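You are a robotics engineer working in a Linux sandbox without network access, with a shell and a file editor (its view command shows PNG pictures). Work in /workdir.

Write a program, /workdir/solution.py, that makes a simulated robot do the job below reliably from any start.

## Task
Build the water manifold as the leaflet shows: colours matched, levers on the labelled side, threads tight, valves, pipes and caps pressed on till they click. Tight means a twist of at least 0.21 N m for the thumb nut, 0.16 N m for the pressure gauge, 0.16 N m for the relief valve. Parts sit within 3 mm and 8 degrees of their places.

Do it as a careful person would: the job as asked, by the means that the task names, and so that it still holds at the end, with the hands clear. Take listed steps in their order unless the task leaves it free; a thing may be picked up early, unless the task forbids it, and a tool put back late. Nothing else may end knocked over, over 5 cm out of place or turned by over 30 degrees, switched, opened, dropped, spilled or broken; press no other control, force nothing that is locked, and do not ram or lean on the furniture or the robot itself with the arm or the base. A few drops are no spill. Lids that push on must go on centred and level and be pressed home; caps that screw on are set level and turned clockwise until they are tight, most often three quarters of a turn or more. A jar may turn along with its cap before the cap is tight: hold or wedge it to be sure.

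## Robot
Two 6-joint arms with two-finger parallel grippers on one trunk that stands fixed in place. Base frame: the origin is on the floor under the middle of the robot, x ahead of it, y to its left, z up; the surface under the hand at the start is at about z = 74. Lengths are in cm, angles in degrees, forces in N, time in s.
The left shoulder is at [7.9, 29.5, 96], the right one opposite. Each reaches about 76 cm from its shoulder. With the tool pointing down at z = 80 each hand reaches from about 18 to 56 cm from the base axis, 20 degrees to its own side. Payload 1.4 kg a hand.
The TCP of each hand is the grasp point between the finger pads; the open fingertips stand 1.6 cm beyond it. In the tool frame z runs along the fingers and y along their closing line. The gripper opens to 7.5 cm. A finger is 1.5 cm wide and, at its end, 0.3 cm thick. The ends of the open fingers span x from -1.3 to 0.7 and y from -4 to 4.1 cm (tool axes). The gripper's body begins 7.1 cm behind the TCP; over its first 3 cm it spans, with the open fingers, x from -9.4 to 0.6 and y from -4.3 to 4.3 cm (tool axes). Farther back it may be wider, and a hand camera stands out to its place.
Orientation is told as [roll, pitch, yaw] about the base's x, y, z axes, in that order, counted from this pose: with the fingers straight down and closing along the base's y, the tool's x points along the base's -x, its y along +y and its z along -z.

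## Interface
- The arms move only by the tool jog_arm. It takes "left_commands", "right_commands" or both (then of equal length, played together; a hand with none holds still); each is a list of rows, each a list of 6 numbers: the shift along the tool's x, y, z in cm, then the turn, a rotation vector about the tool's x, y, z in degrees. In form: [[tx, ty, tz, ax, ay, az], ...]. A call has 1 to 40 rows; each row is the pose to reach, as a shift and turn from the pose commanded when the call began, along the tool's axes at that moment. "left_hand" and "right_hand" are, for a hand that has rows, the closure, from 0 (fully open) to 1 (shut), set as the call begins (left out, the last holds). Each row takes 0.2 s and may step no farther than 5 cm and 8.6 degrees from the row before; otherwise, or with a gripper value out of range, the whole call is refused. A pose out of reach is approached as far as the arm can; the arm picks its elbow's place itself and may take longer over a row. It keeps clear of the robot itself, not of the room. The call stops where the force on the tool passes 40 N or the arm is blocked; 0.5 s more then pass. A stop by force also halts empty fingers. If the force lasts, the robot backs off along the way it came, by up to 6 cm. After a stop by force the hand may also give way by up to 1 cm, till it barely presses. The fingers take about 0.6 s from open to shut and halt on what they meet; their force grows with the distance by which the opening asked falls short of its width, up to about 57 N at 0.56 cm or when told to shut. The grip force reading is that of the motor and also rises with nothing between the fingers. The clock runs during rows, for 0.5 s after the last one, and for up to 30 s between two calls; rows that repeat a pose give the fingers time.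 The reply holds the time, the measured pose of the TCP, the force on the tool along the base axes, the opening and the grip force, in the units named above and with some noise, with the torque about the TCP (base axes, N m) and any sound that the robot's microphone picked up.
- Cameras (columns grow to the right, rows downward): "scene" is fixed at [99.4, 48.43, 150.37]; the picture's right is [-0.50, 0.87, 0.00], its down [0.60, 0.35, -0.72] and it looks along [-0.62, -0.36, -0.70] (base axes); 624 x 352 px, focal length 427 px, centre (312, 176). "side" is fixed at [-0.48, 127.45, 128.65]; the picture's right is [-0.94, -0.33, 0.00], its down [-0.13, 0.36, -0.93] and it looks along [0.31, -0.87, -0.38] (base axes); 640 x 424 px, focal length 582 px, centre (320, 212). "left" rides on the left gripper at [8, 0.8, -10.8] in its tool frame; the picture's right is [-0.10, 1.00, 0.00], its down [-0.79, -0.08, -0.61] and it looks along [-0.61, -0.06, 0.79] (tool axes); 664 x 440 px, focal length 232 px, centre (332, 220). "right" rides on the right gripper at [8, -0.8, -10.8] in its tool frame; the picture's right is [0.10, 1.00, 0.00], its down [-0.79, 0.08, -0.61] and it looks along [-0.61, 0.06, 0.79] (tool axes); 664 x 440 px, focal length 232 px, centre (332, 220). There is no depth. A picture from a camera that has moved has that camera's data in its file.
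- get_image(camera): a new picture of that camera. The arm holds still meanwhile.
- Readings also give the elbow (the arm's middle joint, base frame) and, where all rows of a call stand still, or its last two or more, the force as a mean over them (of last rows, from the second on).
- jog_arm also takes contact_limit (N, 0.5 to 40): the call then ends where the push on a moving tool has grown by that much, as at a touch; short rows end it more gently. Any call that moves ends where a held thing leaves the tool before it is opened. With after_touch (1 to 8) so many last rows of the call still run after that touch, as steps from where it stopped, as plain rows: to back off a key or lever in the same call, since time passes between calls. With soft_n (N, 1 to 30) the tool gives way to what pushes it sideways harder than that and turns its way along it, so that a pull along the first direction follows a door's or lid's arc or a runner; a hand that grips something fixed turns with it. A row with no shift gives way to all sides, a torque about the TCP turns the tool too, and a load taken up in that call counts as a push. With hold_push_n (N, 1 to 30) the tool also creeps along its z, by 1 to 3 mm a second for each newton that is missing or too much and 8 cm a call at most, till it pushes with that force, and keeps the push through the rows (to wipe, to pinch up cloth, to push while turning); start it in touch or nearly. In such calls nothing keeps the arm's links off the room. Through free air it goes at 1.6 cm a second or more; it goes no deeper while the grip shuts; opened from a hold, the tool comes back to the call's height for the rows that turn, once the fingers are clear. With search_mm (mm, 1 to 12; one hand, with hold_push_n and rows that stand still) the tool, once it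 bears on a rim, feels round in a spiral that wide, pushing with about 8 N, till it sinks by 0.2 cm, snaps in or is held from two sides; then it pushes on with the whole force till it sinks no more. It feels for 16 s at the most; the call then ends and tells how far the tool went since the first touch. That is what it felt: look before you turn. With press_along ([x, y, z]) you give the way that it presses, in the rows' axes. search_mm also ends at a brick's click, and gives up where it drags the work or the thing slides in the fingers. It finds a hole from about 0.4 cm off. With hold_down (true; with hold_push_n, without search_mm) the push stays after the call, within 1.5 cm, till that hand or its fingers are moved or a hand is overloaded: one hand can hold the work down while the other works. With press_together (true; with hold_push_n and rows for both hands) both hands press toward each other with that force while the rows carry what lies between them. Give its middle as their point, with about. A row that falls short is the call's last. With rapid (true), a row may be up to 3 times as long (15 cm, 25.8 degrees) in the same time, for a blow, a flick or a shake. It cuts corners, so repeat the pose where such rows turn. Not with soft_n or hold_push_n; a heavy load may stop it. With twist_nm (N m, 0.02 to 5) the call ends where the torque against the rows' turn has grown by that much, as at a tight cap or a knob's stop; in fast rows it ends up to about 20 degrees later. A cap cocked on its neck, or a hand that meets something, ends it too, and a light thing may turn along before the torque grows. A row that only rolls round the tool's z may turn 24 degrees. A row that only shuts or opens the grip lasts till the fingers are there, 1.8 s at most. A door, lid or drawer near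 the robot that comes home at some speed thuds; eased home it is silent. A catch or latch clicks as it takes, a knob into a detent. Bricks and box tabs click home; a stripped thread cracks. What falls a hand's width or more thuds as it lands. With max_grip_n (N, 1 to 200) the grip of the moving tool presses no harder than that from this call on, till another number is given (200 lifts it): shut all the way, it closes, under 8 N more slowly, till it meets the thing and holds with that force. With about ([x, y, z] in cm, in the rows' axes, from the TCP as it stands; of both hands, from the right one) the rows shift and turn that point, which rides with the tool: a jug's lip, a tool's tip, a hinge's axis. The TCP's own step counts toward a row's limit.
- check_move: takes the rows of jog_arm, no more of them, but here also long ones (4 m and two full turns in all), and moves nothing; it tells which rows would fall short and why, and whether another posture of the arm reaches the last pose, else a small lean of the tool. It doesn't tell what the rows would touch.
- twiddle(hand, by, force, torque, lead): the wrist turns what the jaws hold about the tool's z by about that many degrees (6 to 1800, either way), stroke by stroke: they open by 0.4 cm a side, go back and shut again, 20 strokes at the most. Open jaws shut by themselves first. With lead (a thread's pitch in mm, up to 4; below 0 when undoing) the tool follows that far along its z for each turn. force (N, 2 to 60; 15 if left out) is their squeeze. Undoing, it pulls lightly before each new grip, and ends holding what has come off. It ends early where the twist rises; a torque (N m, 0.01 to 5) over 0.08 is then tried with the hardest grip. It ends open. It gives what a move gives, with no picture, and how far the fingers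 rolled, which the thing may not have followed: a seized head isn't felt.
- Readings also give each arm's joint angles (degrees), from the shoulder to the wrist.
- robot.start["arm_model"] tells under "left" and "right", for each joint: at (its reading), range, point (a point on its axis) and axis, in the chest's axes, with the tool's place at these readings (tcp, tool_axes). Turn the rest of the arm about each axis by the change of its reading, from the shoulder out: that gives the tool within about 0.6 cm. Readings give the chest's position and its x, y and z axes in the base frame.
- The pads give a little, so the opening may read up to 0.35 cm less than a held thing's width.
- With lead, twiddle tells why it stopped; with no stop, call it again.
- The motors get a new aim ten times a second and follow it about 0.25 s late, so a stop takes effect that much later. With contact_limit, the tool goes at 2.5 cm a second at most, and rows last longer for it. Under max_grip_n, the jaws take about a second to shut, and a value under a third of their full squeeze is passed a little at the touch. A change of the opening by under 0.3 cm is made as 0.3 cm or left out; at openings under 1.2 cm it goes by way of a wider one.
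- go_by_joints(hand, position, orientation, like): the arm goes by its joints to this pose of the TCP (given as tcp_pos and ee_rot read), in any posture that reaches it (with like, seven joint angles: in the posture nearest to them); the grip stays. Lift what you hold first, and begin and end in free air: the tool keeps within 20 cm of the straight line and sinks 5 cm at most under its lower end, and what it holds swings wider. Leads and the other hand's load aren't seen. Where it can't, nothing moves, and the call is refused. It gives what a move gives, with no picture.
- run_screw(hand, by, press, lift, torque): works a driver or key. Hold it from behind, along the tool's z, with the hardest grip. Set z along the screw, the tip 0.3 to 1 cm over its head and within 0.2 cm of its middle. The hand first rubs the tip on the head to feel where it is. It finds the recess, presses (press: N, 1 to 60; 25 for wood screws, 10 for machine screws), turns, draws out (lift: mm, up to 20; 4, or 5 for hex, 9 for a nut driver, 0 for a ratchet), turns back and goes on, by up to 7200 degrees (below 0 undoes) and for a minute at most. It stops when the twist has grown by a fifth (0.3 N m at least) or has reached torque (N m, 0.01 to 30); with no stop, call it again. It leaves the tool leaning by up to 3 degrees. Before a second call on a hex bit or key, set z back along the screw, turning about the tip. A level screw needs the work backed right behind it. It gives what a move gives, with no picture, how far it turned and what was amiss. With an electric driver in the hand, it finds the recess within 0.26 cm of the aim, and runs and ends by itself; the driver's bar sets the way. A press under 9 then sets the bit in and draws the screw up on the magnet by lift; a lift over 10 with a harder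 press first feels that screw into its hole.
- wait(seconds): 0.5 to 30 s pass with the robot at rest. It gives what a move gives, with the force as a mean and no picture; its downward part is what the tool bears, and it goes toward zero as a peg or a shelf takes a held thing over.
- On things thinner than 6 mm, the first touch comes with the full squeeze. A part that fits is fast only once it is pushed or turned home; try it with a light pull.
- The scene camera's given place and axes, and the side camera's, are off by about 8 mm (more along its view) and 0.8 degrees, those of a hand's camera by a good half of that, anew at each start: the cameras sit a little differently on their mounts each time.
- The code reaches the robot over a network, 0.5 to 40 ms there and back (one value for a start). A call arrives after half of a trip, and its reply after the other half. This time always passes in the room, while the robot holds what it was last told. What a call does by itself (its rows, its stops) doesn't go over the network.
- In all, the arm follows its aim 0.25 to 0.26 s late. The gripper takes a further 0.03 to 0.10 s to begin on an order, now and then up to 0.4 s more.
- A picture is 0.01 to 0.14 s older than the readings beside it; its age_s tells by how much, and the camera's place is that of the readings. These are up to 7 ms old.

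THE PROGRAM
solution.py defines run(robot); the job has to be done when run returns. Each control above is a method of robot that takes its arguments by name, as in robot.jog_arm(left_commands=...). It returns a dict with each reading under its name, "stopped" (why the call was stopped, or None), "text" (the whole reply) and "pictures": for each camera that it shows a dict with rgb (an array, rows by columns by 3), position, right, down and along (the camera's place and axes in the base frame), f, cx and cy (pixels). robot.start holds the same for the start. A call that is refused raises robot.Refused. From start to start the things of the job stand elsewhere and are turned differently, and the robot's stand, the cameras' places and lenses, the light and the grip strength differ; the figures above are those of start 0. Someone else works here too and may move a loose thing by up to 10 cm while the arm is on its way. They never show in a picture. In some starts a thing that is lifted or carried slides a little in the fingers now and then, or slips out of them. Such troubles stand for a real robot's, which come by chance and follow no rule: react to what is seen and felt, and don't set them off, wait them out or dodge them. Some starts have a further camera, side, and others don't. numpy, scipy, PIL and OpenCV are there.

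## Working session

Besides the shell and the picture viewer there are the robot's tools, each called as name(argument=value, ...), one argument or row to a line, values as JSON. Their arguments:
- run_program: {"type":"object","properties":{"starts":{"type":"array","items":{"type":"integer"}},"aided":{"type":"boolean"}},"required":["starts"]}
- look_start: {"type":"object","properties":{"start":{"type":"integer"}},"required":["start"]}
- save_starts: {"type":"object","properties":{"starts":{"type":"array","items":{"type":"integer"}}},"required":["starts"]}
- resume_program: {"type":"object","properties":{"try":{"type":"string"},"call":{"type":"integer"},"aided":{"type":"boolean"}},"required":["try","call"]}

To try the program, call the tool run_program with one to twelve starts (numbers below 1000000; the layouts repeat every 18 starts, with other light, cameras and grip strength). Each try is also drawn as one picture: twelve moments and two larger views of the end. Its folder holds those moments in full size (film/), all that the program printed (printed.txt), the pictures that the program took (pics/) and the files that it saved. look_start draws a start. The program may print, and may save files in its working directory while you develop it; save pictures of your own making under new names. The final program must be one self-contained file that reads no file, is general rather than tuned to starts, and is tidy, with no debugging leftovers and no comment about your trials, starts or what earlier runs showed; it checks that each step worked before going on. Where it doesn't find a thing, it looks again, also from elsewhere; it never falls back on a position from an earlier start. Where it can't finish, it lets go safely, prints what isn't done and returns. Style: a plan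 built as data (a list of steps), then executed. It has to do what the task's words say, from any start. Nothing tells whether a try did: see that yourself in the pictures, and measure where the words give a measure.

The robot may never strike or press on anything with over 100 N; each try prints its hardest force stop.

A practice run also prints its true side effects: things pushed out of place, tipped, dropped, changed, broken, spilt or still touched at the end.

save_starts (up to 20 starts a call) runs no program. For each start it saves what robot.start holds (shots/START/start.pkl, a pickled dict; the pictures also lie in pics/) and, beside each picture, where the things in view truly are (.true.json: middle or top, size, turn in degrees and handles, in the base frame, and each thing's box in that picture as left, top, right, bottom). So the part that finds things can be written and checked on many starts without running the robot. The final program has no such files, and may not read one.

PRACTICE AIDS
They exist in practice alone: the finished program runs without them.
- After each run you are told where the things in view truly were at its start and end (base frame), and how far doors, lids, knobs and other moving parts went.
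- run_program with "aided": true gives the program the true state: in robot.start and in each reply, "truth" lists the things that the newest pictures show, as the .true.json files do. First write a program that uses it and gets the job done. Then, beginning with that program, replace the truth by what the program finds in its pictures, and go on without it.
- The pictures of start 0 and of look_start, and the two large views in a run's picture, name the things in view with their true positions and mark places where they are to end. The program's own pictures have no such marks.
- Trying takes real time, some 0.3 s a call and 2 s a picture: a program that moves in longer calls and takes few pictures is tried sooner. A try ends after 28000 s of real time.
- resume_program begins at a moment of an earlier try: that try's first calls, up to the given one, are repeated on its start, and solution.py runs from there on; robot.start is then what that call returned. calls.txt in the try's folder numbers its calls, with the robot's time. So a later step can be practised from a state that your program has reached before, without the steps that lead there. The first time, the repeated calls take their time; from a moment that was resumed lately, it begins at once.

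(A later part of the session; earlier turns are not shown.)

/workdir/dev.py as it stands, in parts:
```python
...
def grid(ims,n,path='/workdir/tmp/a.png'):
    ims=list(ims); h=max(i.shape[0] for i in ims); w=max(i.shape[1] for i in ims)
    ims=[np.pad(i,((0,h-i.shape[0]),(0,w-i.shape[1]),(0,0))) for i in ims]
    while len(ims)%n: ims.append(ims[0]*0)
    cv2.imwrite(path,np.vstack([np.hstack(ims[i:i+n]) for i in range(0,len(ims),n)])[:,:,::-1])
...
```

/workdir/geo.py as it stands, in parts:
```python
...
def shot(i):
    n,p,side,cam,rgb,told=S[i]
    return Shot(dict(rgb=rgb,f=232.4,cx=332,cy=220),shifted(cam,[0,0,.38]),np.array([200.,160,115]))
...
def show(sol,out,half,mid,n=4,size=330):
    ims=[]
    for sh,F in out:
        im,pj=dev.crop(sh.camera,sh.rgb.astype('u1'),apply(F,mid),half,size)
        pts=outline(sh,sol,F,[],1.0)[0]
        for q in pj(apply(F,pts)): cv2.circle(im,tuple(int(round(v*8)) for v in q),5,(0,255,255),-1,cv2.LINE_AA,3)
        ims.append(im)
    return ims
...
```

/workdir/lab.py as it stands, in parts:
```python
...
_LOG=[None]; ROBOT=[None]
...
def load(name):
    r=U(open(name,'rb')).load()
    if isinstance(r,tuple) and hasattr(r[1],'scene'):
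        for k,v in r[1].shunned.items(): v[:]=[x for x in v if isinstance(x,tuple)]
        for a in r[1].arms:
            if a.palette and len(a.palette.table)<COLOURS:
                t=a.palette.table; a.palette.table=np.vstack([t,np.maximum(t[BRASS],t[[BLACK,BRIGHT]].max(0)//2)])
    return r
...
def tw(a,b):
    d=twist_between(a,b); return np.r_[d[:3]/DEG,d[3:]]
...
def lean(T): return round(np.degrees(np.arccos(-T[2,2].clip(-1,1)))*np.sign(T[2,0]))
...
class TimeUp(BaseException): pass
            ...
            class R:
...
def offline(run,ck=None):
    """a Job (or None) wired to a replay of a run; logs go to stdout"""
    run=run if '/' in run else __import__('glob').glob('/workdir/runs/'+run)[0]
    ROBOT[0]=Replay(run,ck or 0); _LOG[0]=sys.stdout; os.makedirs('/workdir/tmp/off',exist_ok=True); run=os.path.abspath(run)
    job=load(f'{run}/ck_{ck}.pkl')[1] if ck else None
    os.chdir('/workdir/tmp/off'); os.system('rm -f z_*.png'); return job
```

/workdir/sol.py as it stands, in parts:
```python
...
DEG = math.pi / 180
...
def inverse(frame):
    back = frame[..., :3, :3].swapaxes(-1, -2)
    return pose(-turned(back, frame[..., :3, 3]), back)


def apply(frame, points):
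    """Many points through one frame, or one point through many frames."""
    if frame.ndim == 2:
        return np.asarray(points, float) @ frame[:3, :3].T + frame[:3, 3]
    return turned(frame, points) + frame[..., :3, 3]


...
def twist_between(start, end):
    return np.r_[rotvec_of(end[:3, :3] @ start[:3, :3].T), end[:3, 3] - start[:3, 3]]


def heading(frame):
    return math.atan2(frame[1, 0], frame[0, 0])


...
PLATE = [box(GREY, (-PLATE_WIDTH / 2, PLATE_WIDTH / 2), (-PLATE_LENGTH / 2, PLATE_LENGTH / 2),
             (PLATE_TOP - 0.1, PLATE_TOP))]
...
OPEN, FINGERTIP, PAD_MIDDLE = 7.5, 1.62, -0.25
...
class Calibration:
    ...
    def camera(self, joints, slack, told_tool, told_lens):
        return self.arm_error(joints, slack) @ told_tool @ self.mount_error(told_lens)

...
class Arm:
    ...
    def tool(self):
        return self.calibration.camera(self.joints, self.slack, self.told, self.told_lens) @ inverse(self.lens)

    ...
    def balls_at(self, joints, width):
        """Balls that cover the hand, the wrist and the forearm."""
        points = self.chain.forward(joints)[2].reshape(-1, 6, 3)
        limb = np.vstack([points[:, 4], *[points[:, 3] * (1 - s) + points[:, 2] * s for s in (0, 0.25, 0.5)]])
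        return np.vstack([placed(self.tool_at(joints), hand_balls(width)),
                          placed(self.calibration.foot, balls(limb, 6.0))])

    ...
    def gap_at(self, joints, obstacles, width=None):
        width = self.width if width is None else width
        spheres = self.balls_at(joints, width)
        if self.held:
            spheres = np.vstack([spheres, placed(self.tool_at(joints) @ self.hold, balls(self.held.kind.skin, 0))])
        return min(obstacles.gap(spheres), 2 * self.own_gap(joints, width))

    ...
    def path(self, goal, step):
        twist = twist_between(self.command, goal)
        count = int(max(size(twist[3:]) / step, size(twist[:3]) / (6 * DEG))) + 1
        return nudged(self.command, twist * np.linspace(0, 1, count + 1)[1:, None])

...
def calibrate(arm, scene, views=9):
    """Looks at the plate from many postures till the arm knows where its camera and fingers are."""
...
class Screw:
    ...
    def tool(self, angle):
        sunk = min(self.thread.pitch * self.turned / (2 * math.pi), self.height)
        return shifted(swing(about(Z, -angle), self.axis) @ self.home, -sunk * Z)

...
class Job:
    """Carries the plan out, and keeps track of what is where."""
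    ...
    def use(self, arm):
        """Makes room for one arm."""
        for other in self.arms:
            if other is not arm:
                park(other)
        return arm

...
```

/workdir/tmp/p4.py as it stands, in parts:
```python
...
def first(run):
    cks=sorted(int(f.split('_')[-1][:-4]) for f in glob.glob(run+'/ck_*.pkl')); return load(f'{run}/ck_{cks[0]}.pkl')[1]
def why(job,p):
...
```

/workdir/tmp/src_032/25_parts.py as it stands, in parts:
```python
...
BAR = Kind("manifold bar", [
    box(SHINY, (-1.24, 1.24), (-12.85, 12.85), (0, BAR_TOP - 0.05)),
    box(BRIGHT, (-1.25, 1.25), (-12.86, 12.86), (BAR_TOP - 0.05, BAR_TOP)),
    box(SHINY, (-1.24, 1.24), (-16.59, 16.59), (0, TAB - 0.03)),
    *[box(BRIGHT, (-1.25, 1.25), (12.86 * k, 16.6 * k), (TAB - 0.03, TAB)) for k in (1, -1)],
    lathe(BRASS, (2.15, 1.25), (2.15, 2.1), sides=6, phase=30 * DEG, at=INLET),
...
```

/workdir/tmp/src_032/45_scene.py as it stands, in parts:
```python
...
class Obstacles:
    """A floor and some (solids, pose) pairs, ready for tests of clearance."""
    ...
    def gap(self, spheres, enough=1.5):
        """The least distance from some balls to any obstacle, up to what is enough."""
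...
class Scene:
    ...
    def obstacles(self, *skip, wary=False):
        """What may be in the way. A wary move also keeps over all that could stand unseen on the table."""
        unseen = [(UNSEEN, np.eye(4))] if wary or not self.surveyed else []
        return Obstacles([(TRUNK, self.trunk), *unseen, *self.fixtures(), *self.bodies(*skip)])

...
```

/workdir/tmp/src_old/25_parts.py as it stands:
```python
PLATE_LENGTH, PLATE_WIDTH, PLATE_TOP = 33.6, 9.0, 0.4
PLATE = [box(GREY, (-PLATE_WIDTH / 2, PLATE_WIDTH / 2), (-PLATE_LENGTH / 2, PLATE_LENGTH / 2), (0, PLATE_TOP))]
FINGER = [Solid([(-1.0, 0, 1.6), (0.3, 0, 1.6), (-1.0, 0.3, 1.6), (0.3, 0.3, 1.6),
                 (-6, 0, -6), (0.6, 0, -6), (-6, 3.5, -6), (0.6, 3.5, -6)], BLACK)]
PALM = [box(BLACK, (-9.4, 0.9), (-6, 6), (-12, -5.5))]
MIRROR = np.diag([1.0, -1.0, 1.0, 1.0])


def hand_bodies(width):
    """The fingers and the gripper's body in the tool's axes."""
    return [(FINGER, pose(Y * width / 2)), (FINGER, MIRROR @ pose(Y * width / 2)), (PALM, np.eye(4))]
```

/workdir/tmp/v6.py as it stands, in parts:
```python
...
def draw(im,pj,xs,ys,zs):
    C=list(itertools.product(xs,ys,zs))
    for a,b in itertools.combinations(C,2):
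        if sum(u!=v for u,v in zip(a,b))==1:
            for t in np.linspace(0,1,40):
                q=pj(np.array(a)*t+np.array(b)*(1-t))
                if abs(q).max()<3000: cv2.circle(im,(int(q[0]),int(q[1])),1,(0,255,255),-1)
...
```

View /workdir/tmp/b.png

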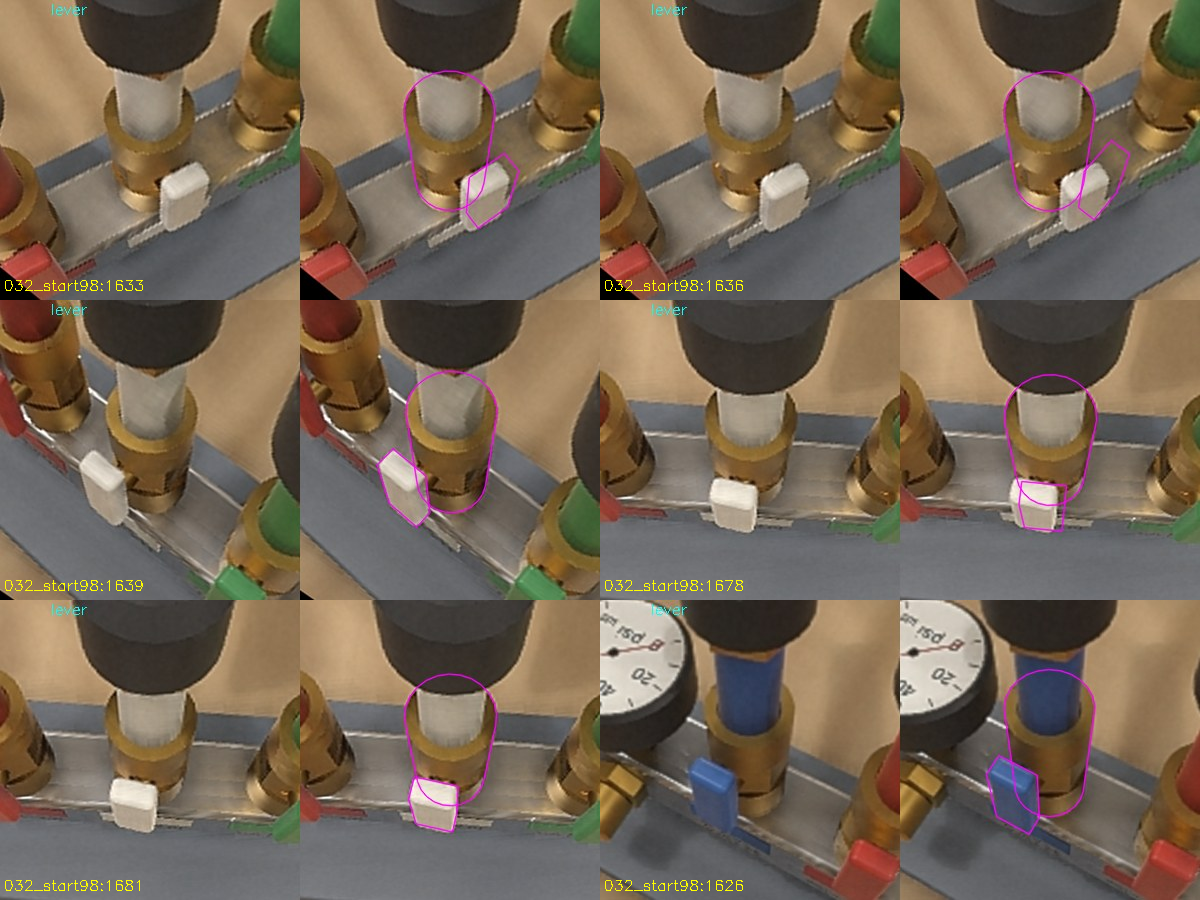

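```bash
cd /workdir && cat src/45_scene.py && ./py - <<'E'
from lab import *
import lab,rec
n,job=load('runs/032_start98/ck_1716.pkl'); sc=job.scene
for a in job.arms: print(a.side,a.tool[:3,3]-sc.plate[:3,3],lean(a.tool),a.width,a.gap_at(a.joints,sc.obstacles()),a.gap_at(a.joints,sc.obstacles(),OPEN))
a=job.arms[0]
for p in sc.parts:
    g=Obstacles([p.body],0.0).gap(a.balls_at(a.joints,a.width))
    if g<2: print(p.kind.name,g)
for x in rec.load('runs/032_start98')[1709:1719]:
    print(x[0],x[1],{k:(len(v) if isinstance(v,list) else v) for k,v in x[2].items()},x[3].get('left_tcp_pos'),x[3].get('left_width'),x[3].get('left_ft_force'),x[3].get('stopped'))
E
```

```text
# ---------------------------------------------------------------- what stands on the table

@dataclass(eq=False)
class Part:
    kind: Kind
    frame: np.ndarray
    mounted: bool = False
    clicked: bool = False
    unsure: bool = False
    edges: float = 1.0

    @property
    def centre(self):
        return apply(self.frame, self.kind.middle)

    @property
    def body(self):
        return self.kind.solids, self.frame


class Obstacles:
    """A floor and some (solids, pose) pairs, ready for tests of clearance."""

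    def __init__(self, bodies, floor=TABLE):
        self.planes, self.boxes, self.floor = [], [], floor
        for solids, frame in bodies:
            for solid in solids:
                corners = apply(frame, solid.corners)
                self.planes.append(solid.planes @ inverse(frame))
                self.boxes.append([corners.min(0), corners.max(0)])
        self.boxes = np.array(self.boxes).reshape(-1, 2, 3)

    def gap(self, spheres, enough=1.5):
        """The least distance from some balls to any obstacle, up to what is enough."""
        centres, radii = spheres[:, :3], spheres[:, 3]
        least = min(enough, (centres[:, 2] - radii).min() - self.floor)
        low, high = centres - (radii + enough)[:, None], centres + (radii + enough)[:, None]
        for k in np.flatnonzero((self.boxes[:, 0] < high.max(0)).all(1) & (self.boxes[:, 1] > low.min(0)).all(1)):
            near = np.flatnonzero(low[:, 2] < self.boxes[k, 1, 2])
            near = near[(low[near] < self.boxes[k, 1]).all(1) & (high[near] > self.boxes[k, 0]).all(1)]
            if len(near):
                planes = self.planes[k]
                least = min(least, ((centres[near] @ planes[:, :3].T + planes[:, 3]).max(1) - radii[near]).min())
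        return least


OWN_BODY = Obstacles([(KEPT_OUT, np.eye(4))], floor=0.0)


def placed(frames, spheres):
    """Balls given in a frame's axes, for one frame or for many."""
    frames = frames.reshape(-1, 4, 4)
    centres = spheres[:, :3] @ frames[:, :3, :3].swapaxes(1, 2) + frames[:, None, :3, 3]
    return np.c_[centres.reshape(-1, 3), np.tile(spheres[:, 3], len(frames))]


class Scene:
    """All that is known to stand on the table."""

    def __init__(self):
        self.plate, self.trunk, self.leaflet, self.trays, self.parts = None, np.eye(4), [], {}, []
        self.surveyed, self.leaflet_seen = False, False

    @property
    def beam(self):
        """The robot's body as it may hide things from a camera."""
        return TRUNK, shifted(self.trunk, (0.8, 0, 0.4))

    def way_up(self, tool):
        """The way, 1 cm high, on which the fingers leave a pose and come to it. It slants near the robot's beam."""
        out = self.trunk[:3, 0] - tool[:3, 1] * (tool[:3, 1] @ self.trunk[:3, 0])
        return Z + out * [0.6, 0.6, 0] * (apply(inverse(self.trunk), tool[:3, 3])[0] < BEAM_FRONT + 3.5)

    def missing(self):
        """How many parts of each kind are not known to be anywhere."""
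        counts = {kind: count - sum(part.kind is kind for part in self.parts) for kind, count in STOCK.items()}
        return {kind: count for kind, count in counts.items() if count > 0}

    def forget(self, part):
        self.parts = [other for other in self.parts if other is not part]

    def ground(self, part):
        """Raises a loose part that was measured too low, so that it rests on its floor."""
        lowest = apply(part.frame, part.kind.corners)[:, 2].min()
        part.frame = shifted(part.frame, Z * max(self.floor(part.centre[None])[0] - lowest, 0))

    def move_plate(self, frame):
        for part in self.parts:
            if part.mounted:
                part.frame = frame @ inverse(self.plate) @ part.frame
        self.plate = frame

    def fixtures(self):
        found = [] if self.plate is None else [(PLATE + STUDS, self.plate)]
        return found + self.leaflet + [(TRAY + PEGS[side], frame) for side, frame in self.trays.items()]

    def bodies(self, *skip):
        return [part.body for part in self.parts if part not in skip]

    def obstacles(self, *skip, wary=False):
        """What may be in the way. A wary move also keeps over all that could stand unseen on the table."""
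        unseen = [(UNSEEN, np.eye(4))] if wary or not self.surveyed else []
        return Obstacles([(TRUNK, self.trunk), *unseen, *self.fixtures(), *self.bodies(*skip)])

    def floor(self, places):
        """The height of what a loose thing would stand on."""
        height = np.full(places.shape[:-1], TABLE)
        stands = [(self.plate, PLATE_WIDTH, PLATE_LENGTH, PLATE_TOP),
                  *[(frame, TRAY_LENGTH, TRAY_WIDTH, TRAY_FLOOR) for frame in self.trays.values()]]
        for frame, length, width, top in stands:
            local = (places[..., :2] - frame[:2, 3]) @ frame[:2, :2]
            height[(abs(local) < [length / 2, width / 2]).all(-1)] = TABLE + top
        return height


left [-0.16 -2.24 16.51] -75 5.15 -0.048063468650876295 -1.0815906198477592
right [-14.67 -40.94  24.17] -1 7.5 1.5 1.5
manifold bar 1.5
pressure gauge 1.5
blue lever valve 1.5
white lever valve 1.5
red pipe 0.36754515847108404
relief valve 1.5
green lever valve 1.5
red lever valve 1.5
green pipe 0.5297893760144134
blue pipe 1.5
test cap 1.5
test cap 1.1000580634275945
test cap -0.048063468650876295
test cap 0.1164326637524482
thumb nut 1.5
thumb nut 1.5
white pipe 1.1976594870083064
spacer sleeve 1.5
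spacer sleeve 1.5
1709 jog_arm {'left_commands': 1} [40.45, -3.49, 83.5] 2.33 [-3.8, -1.3, 1.2] None
1710 jog_arm {'left_commands': 2} [40.43, -3.49, 83.49] 2.33 [-3.6, 2.7, 2.6] None
1711 jog_arm {'left_commands': 2, 'left_hand': 0.4472877128222946} [40.33, -3.57, 83.54] 4.15 [-0.4, -0.4, 0.4] None
1712 jog_arm {'left_commands': 4} [40.75, -3.23, 85.98] 4.15 [0.4, 0.3, -2.0] None
1713 wait {'seconds': 0.5} [40.78, -3.24, 85.99] 4.15 [0.1, -0.7, -1.2] None
1714 get_image {'camera': 'left'} None None None None
1715 jog_arm {'left_commands': 2, 'left_hand': 0.31333333333333324} [40.92, -3.23, 86.0] 5.12 [-1.7, 0.5, 1.4] None
1716 jog_arm {'left_commands': 6} [41.06, -3.25, 90.29] 5.15 [0.3, 0.4, -1.6] None
1717 jog_arm {'left_commands': 23, 'left_hand': 0.0} [26.08, 41.36, 98.09] 7.5 [0.1, -0.8, -1.5] None
1718 jog_arm {'right_commands': 16} [26.07, 41.38, 98.1] 7.5 [-0.5, -0.8, -0.4] None
```

```bash
cd /workdir && W=200 ./lg 032_start101 304 400 "step\|sink" | head -20; ls runs/032_start101/*.pkl; cat > tmp/r1.py <<'E'
import sys; sys.path.insert(0,'tmp')
from p4 import *
lab._LOG[0]=sys.stdout
for run in ['032_start101','031_start83','032_start97']:
    job=first('runs/'+run); sc=job.scene
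    print(run,'plate',sc.plate[:3,3],heading(sc.plate)/DEG)
    for a in job.arms: print(a.side,(a.calibration.values[:3]/DEG),a.calibration.values[3:6],a.calibration.values[6:14]/DEG,a.calibration.values[14:17]/DEG,a.calibration.values[17:], 'shoulder rel plate',apply(inverse(sc.plate)@a.calibration.foot,a.chain.points[0]))
    p=[p for p in sc.parts if p.kind is BAR][0]; why(job,p)
E
./py tmp/r1.py; grep -n "BAR = " -B3 -A12 src/25_parts.py
```

```text
[304] held 35 1.0 [-0.06 -0.24 0.05 -0. -0. -0. ] | other 34 [-0.06 -0.66 0.05 -0.02 -0. 0.02] 1.96
[304] mount 101 120 [-0.11 -0.05 -0.37 -0.35 -0.28 0.35]
[318] is in? [-0.36 -0.44 0. 0.19 -0. -0.01]
[324] inspect [58, 27, 22] 70 [0.11 0.04 0. 0.02 0. 0.16] T(0.0 -15.3 0.9 t0 y-112)
[324] checkpoint == bar sim 403.3
[324] plan failed: start [6 5] goal [0 0] stops 4 checked 0
[324] TROUBLE bar no arm can bring the manifold bar to its place 
[324] checkpoint == bar sim 403.3
[324] plan failed: start [6 5] goal [0 0] stops 4 checked 0
[324] TROUBLE bar no arm can bring the manifold bar to its place 
[324] checkpoint == bar sim 403.3
[324] plan failed: start [6 5] goal [0 0] stops 4 checked 0
[324] TROUBLE bar no arm can bring the manifold bar to its place 
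[324] checkpoint == bar sim 403.3
[324] plan failed: start [6 5] goal [0 0] stops 4 checked 0
[324] TROUBLE bar no arm can bring the manifold bar to its place 
[324] checkpoint == bar sim 403.3
[324] plan failed: start [6 5] goal [0 0] stops 4 checked 0
[324] TROUBLE bar no arm can bring the manifold bar to its place 
[324] checkpoint == bar sim 403.3
runs/032_start101/ck_123.pkl
runs/032_start101/ck_127.pkl
runs/032_start101/ck_281.pkl
runs/032_start101/ck_324.pkl
runs/032_start101/ck_325.pkl
runs/032_start101/log.pkl
runs/032_start101/pack.pkl
032_start101 plate [50.12 -1.   74.  ] -0.22509462473585082
left [ 0.32 -1.87 -1.47] [-0.65 -2.83  0.49] [-0.04  0.36 -0.9  -0.28  0.04  0.08  0.46  0.12] [-0.54 -0.39  0.12] [-0.56  1.14  1.04] shoulder rel plate [-44.89  27.98  18.41]
right [ 0.28 -1.03  0.15] [ 0.23 -4.95 -0.2 ] [-0.62  0.14  1.55  0.78  0.08  0.07  0.3   0.73] [-0.42  0.33 -0.62] [-0.12 -0.25  0.64] shoulder rel plate [-43.76 -34.14  17.72]
manifold bar rel [-13.45  -0.09   2.01] zrow [-0. -0.  1.] rests [array([0., 0., 1.])]
   {('left', 5.97, ()): 6, ('right', 5.97, ()): 5}
031_start83 plate [50.22 -1.17 74.  ] 0.3005836125348063
left [-0.47 -1.25 -1.08] [ 0.12 -4.28  0.06] [-0.21  0.51 -0.15  0.14  0.06  0.03  0.05  0.81] [-0.76  0.3   0.13] [-0.65  0.77  1.09] shoulder rel plate [-43.96  27.11  17.98]
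right [ 0.35 -0.67  0.65] [ 0.82 -5.11 -0.24] [-0.49  0.01  1.84  1.04  0.07  0.09  0.26  1.09] [-0.53  0.27 -0.46] [ 0.04 -0.56 -0.84] shoulder rel plate [-43.58 -33.72  17.68]
manifold bar rel [-13.21  -0.62   2.03] zrow [0. 0. 1.] rests [array([0., 0., 1.])]
   {('left', 5.97, ()): 7, ('right', 5.97, ()): 5}
032_start97 plate [50.83 13.84 74.  ] -0.3731902921123381
left [-0.04 -0.82 -0.32] [ 0.83  0.29 -0.3 ] [-0.24 -0.37  0.94 -0.5   0.06  0.06  0.44  1.07] [-0.26  0.05 -0.81] [ 0.04 -0.5  -0.36] shoulder rel plate [-44.1   16.15  17.63]
right [ 0.08 -0.74 -0.55] [ 0.33  0.04 -0.01] [-0.46  0.05  0.29 -0.98  0.05  0.08  0.43  1.07] [-0.12  0.01 -0.51] [ 0.11 -0.12  0.02] shoulder rel plate [-44.21 -44.1   17.92]
manifold bar rel [-15.63   1.64   2.15] zrow [0. 0. 1.] rests [array([0., 0., 1.])]
   {('left', 5.97, ()): 10}
81-STUDS = [lathe(SHINY, (0.78, PLATE_TOP), (0.78, STUD_TOP), sides=12, at=pose(Y * y)) for y in (STUD_SPAN, -STUD_SPAN)]
82-INLET = pose((0, 11.3, 1.3), about(Y, -90 * DEG))
83-
84:BAR = Kind("manifold bar", [
85-    box(SHINY, (-1.24, 1.24), (-12.85, 12.85), (0, BAR_TOP - 0.05)),
86-    box(BRIGHT, (-1.25, 1.25), (-12.86, 12.86), (BAR_TOP - 0.05, BAR_TOP)),
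87-    box(SHINY, (-1.24, 1.24), (-16.59, 16.59), (0, TAB - 0.03)),
88-    *[box(BRIGHT, (-1.25, 1.25), (12.86 * k, 16.6 * k), (TAB - 0.03, TAB)) for k in (1, -1)],
89-    lathe(BRASS, (2.15, 1.25), (2.15, 2.1), sides=6, phase=30 * DEG, at=INLET),
90-    lathe(BRASS, (1.72, 2.1), (1.72, 3.68), (1.52, 3.78), at=INLET),
91-    *[lathe(BRASS, (1.08, BAR_TOP), (1.08, STUB_TOP - 0.08), (0.92, STUB_TOP), at=pose(Y * y))
92-      for y in (STUB_SPAN, -STUB_SPAN)],
93-    *[lathe(COPPER, (1.47, BAR_TOP), (1.47, PORT_TOP - 0.08), (1.31, PORT_TOP), at=pose(Y * y)) for y in PORTS]],
94-    [Grip(3.7, 5.97, 0.65, (0, 180), leans=(0, 30))], keyed=True)
95-SPACER = Kind("spacer sleeve", [lathe(BLACK, (2.17, 0), (2.17, 2.2))], [Grip(1.3, 2.17, 0.7)], [(90, 0)])
96-NUT = Kind("thumb nut", [lathe(BRASS, (2.76, 0.58), (2.76, 1.6), sides=12), lathe(BRASS, (1.6, 0), (1.6, 0.58))],
```

```bash
cd /workdir && ls runs/032_start101/pics | head -30; cat dev.py | head -40; cat show.py | head -40
```

```text
000_left.json
000_left.png
000_right.json
000_right.png
000_scene.json
000_scene.png
000_side.json
000_side.png
002_left.json
002_left.png
004_right.json
004_right.png
009_left.json
009_left.png
013_left.json
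013_left.png
017_left.json
017_left.png
020_left.json
020_left.png
024_left.json
024_left.png
027_left.json
027_left.png
031_left.json
031_left.png
035_left.json
035_left.png
038_left.json
038_left.png
import numpy as np, json, cv2, pickle
def loadpic(path):
    d=json.load(open(path.replace('.png','.json'))); d={k:(np.array(v) if isinstance(v,list) else v) for k,v in d.items()}
    d['rgb']=cv2.imread(path)[:,:,::-1].copy(); return d
def ray(c,u,v):
    d=c['along']+c['right']*(u-c['cx'])/c['f']+c['down']*(v-c['cy'])/c['f']; return d/np.linalg.norm(d)
def hit(c,u,v,z):
    d=ray(c,u,v); return c['position']+d*(z-c['position'][2])/d[2]
def tri(obs):
    A=np.zeros((3,3));b=np.zeros(3)
    for c,u,v in obs:
        d=ray(c,u,v);M=np.eye(3)-np.outer(d,d);A+=M;b+=M@c['position']
    return np.linalg.solve(A,b)
def proj(c,P):
    P=np.atleast_2d(P)-c['position']; z=P@c['along']
    return np.stack([c['cx']+c['f']*(P@c['right'])/z, c['cy']+c['f']*(P@c['down'])/z],-1)
def grid(ims,n,path='/workdir/tmp/a.png'):
    ims=list(ims); h=max(i.shape[0] for i in ims); w=max(i.shape[1] for i in ims)
    ims=[np.pad(i,((0,h-i.shape[0]),(0,w-i.shape[1]),(0,0))) for i in ims]
    while len(ims)%n: ims.append(ims[0]*0)
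    cv2.imwrite(path,np.vstack([np.hstack(ims[i:i+n]) for i in range(0,len(ims),n)])[:,:,::-1])
def shots(run):
    """(call no, camera, picture, last readings) of every picture in a recorded run"""
    import rec
    out=[];last=None
    import glob,os
    files={}
    for f in sorted(glob.glob(run+'/pics/*.png'),key=lambda f:int(os.path.basename(f).split('_')[0])):
        files.setdefault(os.path.basename(f)[:-4].split('_')[1],[]).append(f)
    for cam in files:
        k=sum(cam in r['pictures'] for n,name,kw,r in rec.load(run)); files[cam]=files[cam][-k:] if k else []
    for n,name,kw,r in rec.load(run):
        if 'left_tcp_pos' in r: last=r
        for cam,p in r['pictures'].items():
            p=dict(p); p['path']=files[cam].pop(0); p['truth']=r.get('truth'); out.append((n,cam,p,last))
    return out
def rgb(p): return cv2.imread(p['path'])[:,:,::-1].copy()
def crop(cam,rgb_,p,half=3.6,out=380,f=232.4):
    """view of point p re-rendered by a virtual camera that looks straight at it, z up; half = half width in cm"""
    o=cam[:3,3]; d=np.array(p)-o; dist=np.linalg.norm(d); z=d/dist; x=np.cross(z,[0,0,1]); x/=np.linalg.norm(x); y=np.cross(z,x)
"""draw model outlines on shots"""
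from sol import *
import dev
def draw(shot,bodies,scale=1,colour=(255,0,255),names=None):
    im=cv2.resize(shot.rgb,None,fx=scale,fy=scale,interpolation=cv2.INTER_CUBIC)
    for k,(solids,F) in enumerate(bodies):
        c=apply(F,solids[0].centre)
        if (c-shot.origin)@shot.camera[:3,2]<2: continue
        for s in solids:
            h=cv2.convexHull((shot.project(apply(F,s.corners))*scale*8-4).astype(np.int32))
            cv2.polylines(im,[h],True,colour,1,cv2.LINE_AA,3)
        if names: 
            u,v=shot.project(c)*scale
            if abs(u)<5000 and abs(v)<5000: cv2.putText(im,names[k],(int(u)+8,int(v)-8),0,.4,(0,255,255),1,cv2.LINE_AA)
    return im
def zoom(shot,bodies,p,half=4,out=330,colour=(255,0,255)):
    im,pj=dev.crop(shot.camera,shot.rgb,p,half,out,shot.focal)
    for solids,F in bodies:
        for s in solids:
            P=apply(F,s.corners)
            if ((P-shot.origin)@unit(p-shot.origin)).min()<2: continue
            h=cv2.convexHull((pj(P)*8).astype(np.int32)); cv2.polylines(im,[h],True,colour,1,cv2.LINE_AA,3)
    return im
```

```bash
cd /workdir && cat src/30_vision.py
```

```text
# ---------------------------------------------------------------- pictures

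class Palette:
    """Tells colours apart in one camera's pictures, with the wooden table as the reference."""

    LEVELS = 56
    STEPS = np.round(np.sqrt(np.arange(256) / 255) * (LEVELS - 1)).astype(np.int32)

    def __init__(self, wood):
        self.wood = unit(wood)
        values = 255 * np.linspace(0, 1, self.LEVELS) ** 2
        logs = np.log(np.c_[tuple(combinations(values, values, values))] + 6) - np.log(wood + 6)
        logs[:, 1:] -= logs[:, :1]
        density = np.zeros((COLOURS, len(logs)))
        for colour, weight, *numbers in SHADES:
            root = np.zeros((3, 3))
            root[np.tril_indices(3)] = numbers[3:]
            apart = (logs - numbers[:3]) @ np.linalg.inv(root).T
            density[colour] += weight / root.diagonal().prod() * (1 + dot(apart, apart) / 12) ** -7.5
        density[WOOD] *= 4
        second, first = np.sort(density, axis=0)[-2:]
        rival = np.where(density == first, second, first)
        self.table = np.round(255 * density / (density + 0.3 * rival + 0.02)).astype(np.uint8)
        self.table[SHINY] = 128
        self.table[POLISHED] = np.maximum(self.table[BRASS], self.table[[BLACK, BRIGHT]].max(0) // 2)

    def index(self, rgb):
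        steps = self.STEPS[cv2.GaussianBlur(rgb, (0, 0), 0.6)]
        return (steps[..., 0] * self.LEVELS + steps[..., 1]) * self.LEVELS + steps[..., 2]


class Shot:
    """A hand camera's picture with the pose from which it was taken."""

    NEAR = 2.0

    def __init__(self, picture, camera, palette, hand=(), told=None):
        self.rgb = np.ascontiguousarray(picture["rgb"], np.uint8)
        self.focal, self.centre = picture["f"], np.array([picture["cx"], picture["cy"]])
        self.extent = np.array(self.rgb.shape[1::-1])
        self.camera, self.palette, self.hand, self.told = camera, palette, list(hand), told
        self.shades = palette.index(self.rgb) if palette else None
        self.open = cv2.erode(1 - self.cover(self.fingers()), np.ones((5, 5)), borderValue=0)

    def odds(self, colour):
        """For each pixel, from 0 to 1, how well it goes with a colour."""
        return self.palette.table[colour][self.shades] / np.float32(255)

    def odds_at(self, colours, pixels):
        columns, rows = self.cells(pixels)
        return self.palette.table[colours, self.shades[rows, columns]] / np.float32(255)

    def cells(self, pixels):
        return (np.clip(pixels[..., k], 0, self.extent[k] - 1).astype(np.int32) for k in (0, 1))

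    def shows(self, points, mask=None):
        """Which points lie in the picture, clear of the hand."""
        columns, rows = self.cells(self.project(points))
        return (self.depth(points) > self.NEAR) & ((self.open if mask is None else mask)[rows, columns] > 0)

    def cover(self, bodies):
        """The picture's pixels that some (solids, pose) pairs would fill."""
        mask = np.zeros(self.rgb.shape[:2], np.uint8)
        for solids, frame in bodies:
            for solid in solids:
                corners = self.ahead(apply(frame, solid.corners))
                if len(corners):
                    hull = cv2.convexHull(np.round(4 * self.project(corners) - 2).astype(np.int32))
                    cv2.fillConvexPoly(mask, hull, 1, shift=2)
        return mask

    def depth(self, points):
        return (points - self.origin) @ self.camera[:3, 2]

    def ahead(self, corners):
        """The corners of that piece of a convex solid which lies well before the camera."""
        depth = self.depth(corners) - self.NEAR
        front, back = combinations(np.flatnonzero(depth > 0), np.flatnonzero(depth <= 0))
        shares = depth[front] / (depth[front] - depth[back])
        return np.vstack([corners[depth > 0], corners[front] + shares[:, None] * (corners[back] - corners[front])])

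    @property
    def origin(self):
        return self.camera[:3, 3]

    def fingers(self):
        return [(solids, self.camera @ frame) for solids, frame in self.hand]

    def project(self, points):
        local = (np.asarray(points) - self.origin) @ self.camera[:3, :3]
        return self.centre + self.focal * local[..., :2] / np.maximum(local[..., 2:], 0.5)

    def rays(self, pixels):
        flat = (np.asarray(pixels, float) - self.centre) / self.focal
        return unit(np.concatenate([flat, np.ones(flat.shape[:-1] + (1,))], -1) @ self.camera[:3, :3].T)

    def at_height(self, pixels, height):
        rays = self.rays(pixels)
        return self.origin + rays * (height - self.origin[2]) / np.minimum(rays[..., 2:], -1e-3)

    def inside(self, pixels, border=2):
        return ((pixels > border) & (pixels < self.extent - border)).all(-1)

    @staticmethod
    def sample(image, pixels):
        """The image's values at a two-dimensional array of pixels."""
        grid = (pixels - 0.5).astype(np.float32)
        return cv2.remap(image.astype(np.float32, copy=False), grid, None, cv2.INTER_LINEAR, borderMode=cv2.BORDER_REPLICATE)


def wood_colour(shots):
    """The usual colour of the table before the robot."""
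    points = np.c_[tuple(combinations(np.arange(24, 52, 0.5), np.arange(-45, 45, 0.5), [TABLE]))]
    rgb = np.vstack([shot.sample(shot.rgb, shot.project(points[shot.shows(points)])[None])[0] for shot in shots])
    return np.median(rgb[rgb[:, 0] >= min(1.3, np.median(rgb[:, 0] / (rgb[:, 2] + 1))) * rgb[:, 2]], 0)


def outline(shot, solids, frame, others, spacing):
    """Points on a thing's visible colour edges: place on the thing, pixel, normal, colours inside and outside."""
    points, normals = [np.zeros((0, 3))], [np.zeros((0, 2))]
    for solid in solids:
        corners = shot.ahead(apply(frame, solid.corners))
        if not len(corners):
            continue
        hull = cv2.convexHull(shot.project(corners).astype(np.float32), returnPoints=False)[:, 0]
        ring = corners[np.r_[hull, hull[0]]]
        steps, depths = np.diff(shot.project(ring), axis=0), shot.depth(ring)
        run = np.r_[0, np.cumsum(np.linalg.norm(steps, axis=1))]
        along = np.arange(spacing / 2, run[-1], spacing)
        side = np.searchsorted(run, along) - 1
        share = (along - run[side]) / (run[side + 1] - run[side])
        share = share * depths[side] / (share * depths[side] + (1 - share) * depths[side + 1])
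        points.append(ring[side] + share[:, None] * (ring[side + 1] - ring[side]))
        normals.append(unit(steps[side] @ [[0, -1], [1, 0]]))
    points, normals = np.vstack(points), np.vstack(normals)
    pixels = shot.project(points)
    keep = shot.inside(pixels, 4) & (shot.depth(points) > shot.NEAR + 0.5)
    points, pixels, normals = points[keep], pixels[keep], normals[keep]
    count = len(points)
    rays = shot.rays(np.vstack([pixels - 0.4 * normals, pixels + 0.8 * normals, pixels + 3 * normals,
                                pixels - 3 * normals]))
    own_depth, own = cast([(solids, frame)], shot.origin, rays[:2 * count])
    other_depth, other = cast(others, shot.origin, rays)
    distance = np.linalg.norm(points - shot.origin, axis=1)
    outer = np.where(own_depth[count:] < other_depth[count:2 * count], own[count:], other[count:2 * count])
    keep = (own_depth[:count] < distance + 0.3) & (own_depth[count:] > distance - 0.3) & (outer != own[:count])
    keep &= own[:count] != SHINY
    keep &= (other_depth.reshape(4, -1) > distance).all(0) & (own_depth[:count] > distance - 1.5)
    return apply(inverse(frame), points[keep]), pixels[keep], normals[keep], own[:count][keep], outer[keep]


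def find_edges(shot, pixels, normals, inner, outer, reach):
    """How far along each normal the picture turns from the inner colour to the outer; NaN where it does not."""
    offsets = np.arange(-reach - 3, reach + 3.01, 0.5)
    lines = pixels[:, None] + offsets[None, :, None] * normals[:, None]
    rows = np.arange(len(pixels))
    rgb = ndimage.gaussian_filter1d(shot.sample(shot.rgb, lines), 1.2, axis=1)
    chance = ndimage.uniform_filter1d(shot.odds_at(inner[:, None], lines), 4, axis=1)
    fits = np.roll(chance, 4, 1) * (1 - np.roll(chance, -3, 1))
    step = np.roll(rgb, -4, 1) - np.roll(rgb, 4, 1)
    step[inner == GREY] = shot.palette.wood * shot.palette.wood.sum() - 1  # blind to the plate's dark, warm sides
    slope = np.maximum((np.gradient(rgb, axis=1) * unit(step)).sum(-1), 0)
    peaks = (slope >= np.roll(slope, 1, 1)) & (slope > np.roll(slope, -1, 1)) & (abs(offsets) <= reach)
    score = peaks * fits * np.minimum(slope / (0.03 * rgb.max(-1) + 2), 1.5) * shot.inside(lines, 3)
    best = (score * (1 - 0.4 * (offsets / reach) ** 2)).argmax(1).clip(1, len(offsets) - 2)
    before, peak, after = slope[rows, best - 1], slope[rows, best], slope[rows, best + 1]
    found = offsets[best] + 0.25 * (before - after) / np.minimum(before - 2 * peak + after, -1e-6)
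    return np.where(score[rows, best] > 0.12, found, np.nan)


@dataclass
class Fit:
    frame: np.ndarray
    information: np.ndarray
    hits: int
    total: int

    @property
    def share(self):
        return self.hits / max(self.total, 1)


def refine(shots, solids, frame, spread, others=(), reaches=(6, 4, 2.5, 1.5), spacing=2.0):
    """Fits a thing's pose to its edges. The spread is the covariance of the twist from the given pose."""
    prior, stiffness = frame, np.linalg.inv(spread + 1e-10 * np.eye(6))
    information, hits, total = np.zeros((6, 6)), 0, 0
    for reach in reaches:
        marks, total = [], 0
        for shot in shots:
            points, pixels, normals, inner, outer = outline(shot, solids, frame, [*others, *shot.fingers()], spacing)
            total += len(points)
            if len(points):
                offsets = find_edges(shot, pixels, normals, inner, outer, reach)
                good = np.isfinite(offsets)
                marks.append((shot, points[good], (pixels + offsets[:, None] * normals)[good], normals[good]))
        if sum(len(mark[1]) for mark in marks) < 8:
            return Fit(frame, np.zeros((6, 6)), 0, total)
        for scale in max(reach / 4, 0.4) * np.array([3, 1.5, 1, 1]):
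            misses, slopes = map(np.concatenate, zip(*(edge_misses(frame, *mark) for mark in marks)))
            weights = 1 / (1 + (misses / scale) ** 2) ** 2 / scale ** 2 * min(spacing / 6, 1)
            information = slopes.T @ (slopes * weights[:, None])
            pull = slopes.T @ (weights * misses) + stiffness @ twist_between(frame, prior)
            frame = nudged(frame, np.linalg.solve(information + stiffness, pull))
        hits = int((abs(misses) < 0.8).sum())
    return Fit(frame, information, hits, total)


def edge_misses(frame, shot, points, pixels, normals):
    """How far the found edges lie from the model's, in pixels, and how a twist of the thing changes that."""
    world = apply(frame, points)
    local = (world - shot.origin) @ shot.camera[:3, :3]
    flat = local[:, :2] / local[:, 2:]
    push = shot.focal / local[:, 2:] * np.c_[normals, -(normals * flat).sum(1)] @ shot.camera[:3, :3].T
    misses = ((pixels - shot.centre - shot.focal * flat) * normals).sum(1)
    return misses, np.c_[np.cross(world - frame[:3, 3], push), push]


def carried(covariance, start, end):
    """A twist's covariance about one point, told about another."""
    change = np.eye(6)
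    change[3:, :3] = np.cross(np.eye(3), end - start).T
    return change @ covariance @ change.T


def spreads(tilt, spin, across, up):
    return np.diag([tilt * DEG, tilt * DEG, spin * DEG, across, across, up]) ** 2
```

```bash
cd /workdir && cat > tmp/r2.py <<'E'
from lab import *
import lab,dev,show,cv2
run=sys.argv[1]
offline(run); R=lab.ROBOT[0]
ims=[]
sp=sol.sight_plate
def spy(arm,shot,plate,others=(),guess=None):
    c0=shot.camera.copy(); a=show.draw(shot,[(PLATE,plate)]); f=sp(arm,shot,plate,others,guess)
    a=show.draw(shot,[(PLATE,plate)]); cv2.putText(a,f'{R.n} {f and (f.hits,f.total)}',(5,20),0,.6,(255,255,0),2); ims.append(cv2.resize(a,None,fx=.6,fy=.6,interpolation=cv2.INTER_AREA))
    print(R.n,arm.side,f and (f.hits,f.total),tw(c0,shot.camera),f and np.sqrt(np.diag(np.linalg.inv(f.information)))[3:])
    return f
sol.sight_plate=spy
job=Job(R)
try:
  for arm in job.arms: calibrate(job.use(arm),job.scene)
except Exception as e: print(repr(e))
print(job.scene.plate[:3,3])
for a in job.arms:
    print(a.side,a.calibration.values[:3]/DEG,a.calibration.values[3:6],a.calibration.values[6:14]/DEG,a.calibration.values[14:17]/DEG,a.calibration.values[17:])
    for view,seen,slopes,weight in a.calibration.views:
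        m=twist_between(a.calibration.camera(*view),seen); print('  ',np.r_[m[:3]/DEG,m[3:]],round(m@weight@m,1))
dev.grid(ims[:12],4)
E
./py tmp/r2.py 032_start101
```

```text
8 left (47, 61) [ 1.55 -1.35 -0.24 -0.77 -0.72 -0.09] [ 1.21  1.65 31.29]
11 left (112, 122) [-1.71  0.22 -1.35  1.43 -4.13  0.05] [0.31 0.22 0.12]
14 left (145, 187) [-0.24  0.71  0.7   2.86 -1.82  1.69] [0.31 0.12 0.21]
17 left None [-0. -0. -0.  0.  0.  0.] None
20 left (114, 177) [ 0.12  1.08  0.25 -0.28  0.54 -0.44] [32.27 31.62 56.04]
23 left (116, 160) [ 1.21  3.04  0.67  0.45 -0.68  0.13] [24.49 14.04 49.97]
26 left (125, 134) [-0.35 -0.95 -0.01  0.66  0.67 -0.17] [0.22 0.05 0.09]
29 left (92, 125) [-0.52 -0.88 -0.54  0.3   0.09  0.41] [0.1 0.2 0.3]
32 left (142, 185) [-0.01 -0.31 -0.05  0.17  0.01  0.08] [44.23 31.62 56.95]
35 left (142, 226) [ 0.01  0.47 -0.05 -0.24 -0.18 -0.03] [43.96 31.62 57.74]
[35] fingers 0.71 [ 0.26 -0.16 -0.04  0.05 -0.62  0.1 ]
39 right (52, 56) [-1.03 -0.05  0.59 -0.64 -5.44 -0.55] [0.23 0.64 0.71]
42 right (101, 124) [-0.19 -0.97  0.23  0.15  0.28 -0.13] [0.28 0.05 0.12]
45 right (168, 177) [ 0.63  0.52 -0.15  0.73 -0.07  0.16] [0.09 0.07 0.07]
48 right (124, 136) [-0.56  0.47 -0.07  0.51  0.31 -0.  ] [0.05 0.16 0.12]
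51 right (135, 156) [ 0.18 -0.04  0.09  0.07  0.03 -0.04] [0.07 0.08 0.16]
54 right (183, 197) [ 0.06  0.29  0.    0.13 -0.04  0.06] [0.05 0.09 0.04]
57 right (179, 202) [ 0.06  0.14 -0.    0.03  0.02  0.02] [0.04 0.07 0.05]
60 right (161, 192) [ 0.16  0.02 -0.06  0.08 -0.1  -0.05] [0.05 0.1  0.08]
63 right (155, 176) [ 0.04 -0.    0.05  0.03  0.01 -0.05] [0.05 0.1  0.11]
[63] fingers 0.73 [ 0.54 -0.43 -0.01  0.09  0.11 -0.51]
[50.12 -1.   74.  ]
left [ 0.32 -1.87 -1.47] [-0.65 -2.83  0.49] [-0.04  0.36 -0.9  -0.28  0.04  0.08  0.46  0.12] [-0.54 -0.39  0.12] [-0.56  1.14  1.04]
   [ 1.36  0.41  1.33 -0.53  1.61  0.43] 1105.7
   [-0.04  1.02 -0.02  0.29  0.23  0.11] 7.5
   [ 0.68  4.34  0.02  1.53 -1.39  1.14] 351.0
   [ 0.04 -0.46 -0.02 -0.12  0.72 -0.15] 0.7
   [0.39 0.95 0.23 0.34 1.21 0.17] 212.8
   [-0.07  0.47  0.07  0.25  0.03 -0.09] 6.8
   [-0.21 -0.14 -0.17  0.03  0.15 -0.05] 3.7
   [-0.08 -0.2  -0.05  0.06  0.04  0.03] 11.3
   [-0.07  0.24 -0.06 -0.12 -0.02 -0.04] 20.6
right [ 0.28 -1.03  0.15] [ 0.23 -4.95 -0.2 ] [-0.62  0.14  1.55  0.78  0.08  0.07  0.3   0.73] [-0.42  0.33 -0.62] [-0.12 -0.25  0.64]
   [-0.23 -0.72 -0.11 -0.74  0.14 -0.12] 25.6
   [ 0.2  -1.83 -0.01 -0.66 -0.1  -0.17] 9.4
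   [ 0.12 -0.25 -0.02 -0.09 -0.1  -0.1 ] 2.1
   [-0.13 -0.06 -0.04 -0.03  0.08 -0.03] 0.8
   [ 0.06 -0.29  0.05 -0.06  0.   -0.1 ] 1.4
   [ 0.04  0.1   0.02  0.04 -0.03  0.04] 1.4
   [0.03 0.08 0.01 0.01 0.02 0.01] 0.9
   [ 0.12 -0.01 -0.06  0.05 -0.08 -0.04] 2.6
   [ 0.04 -0.01  0.04  0.01  0.   -0.05] 1.9
```

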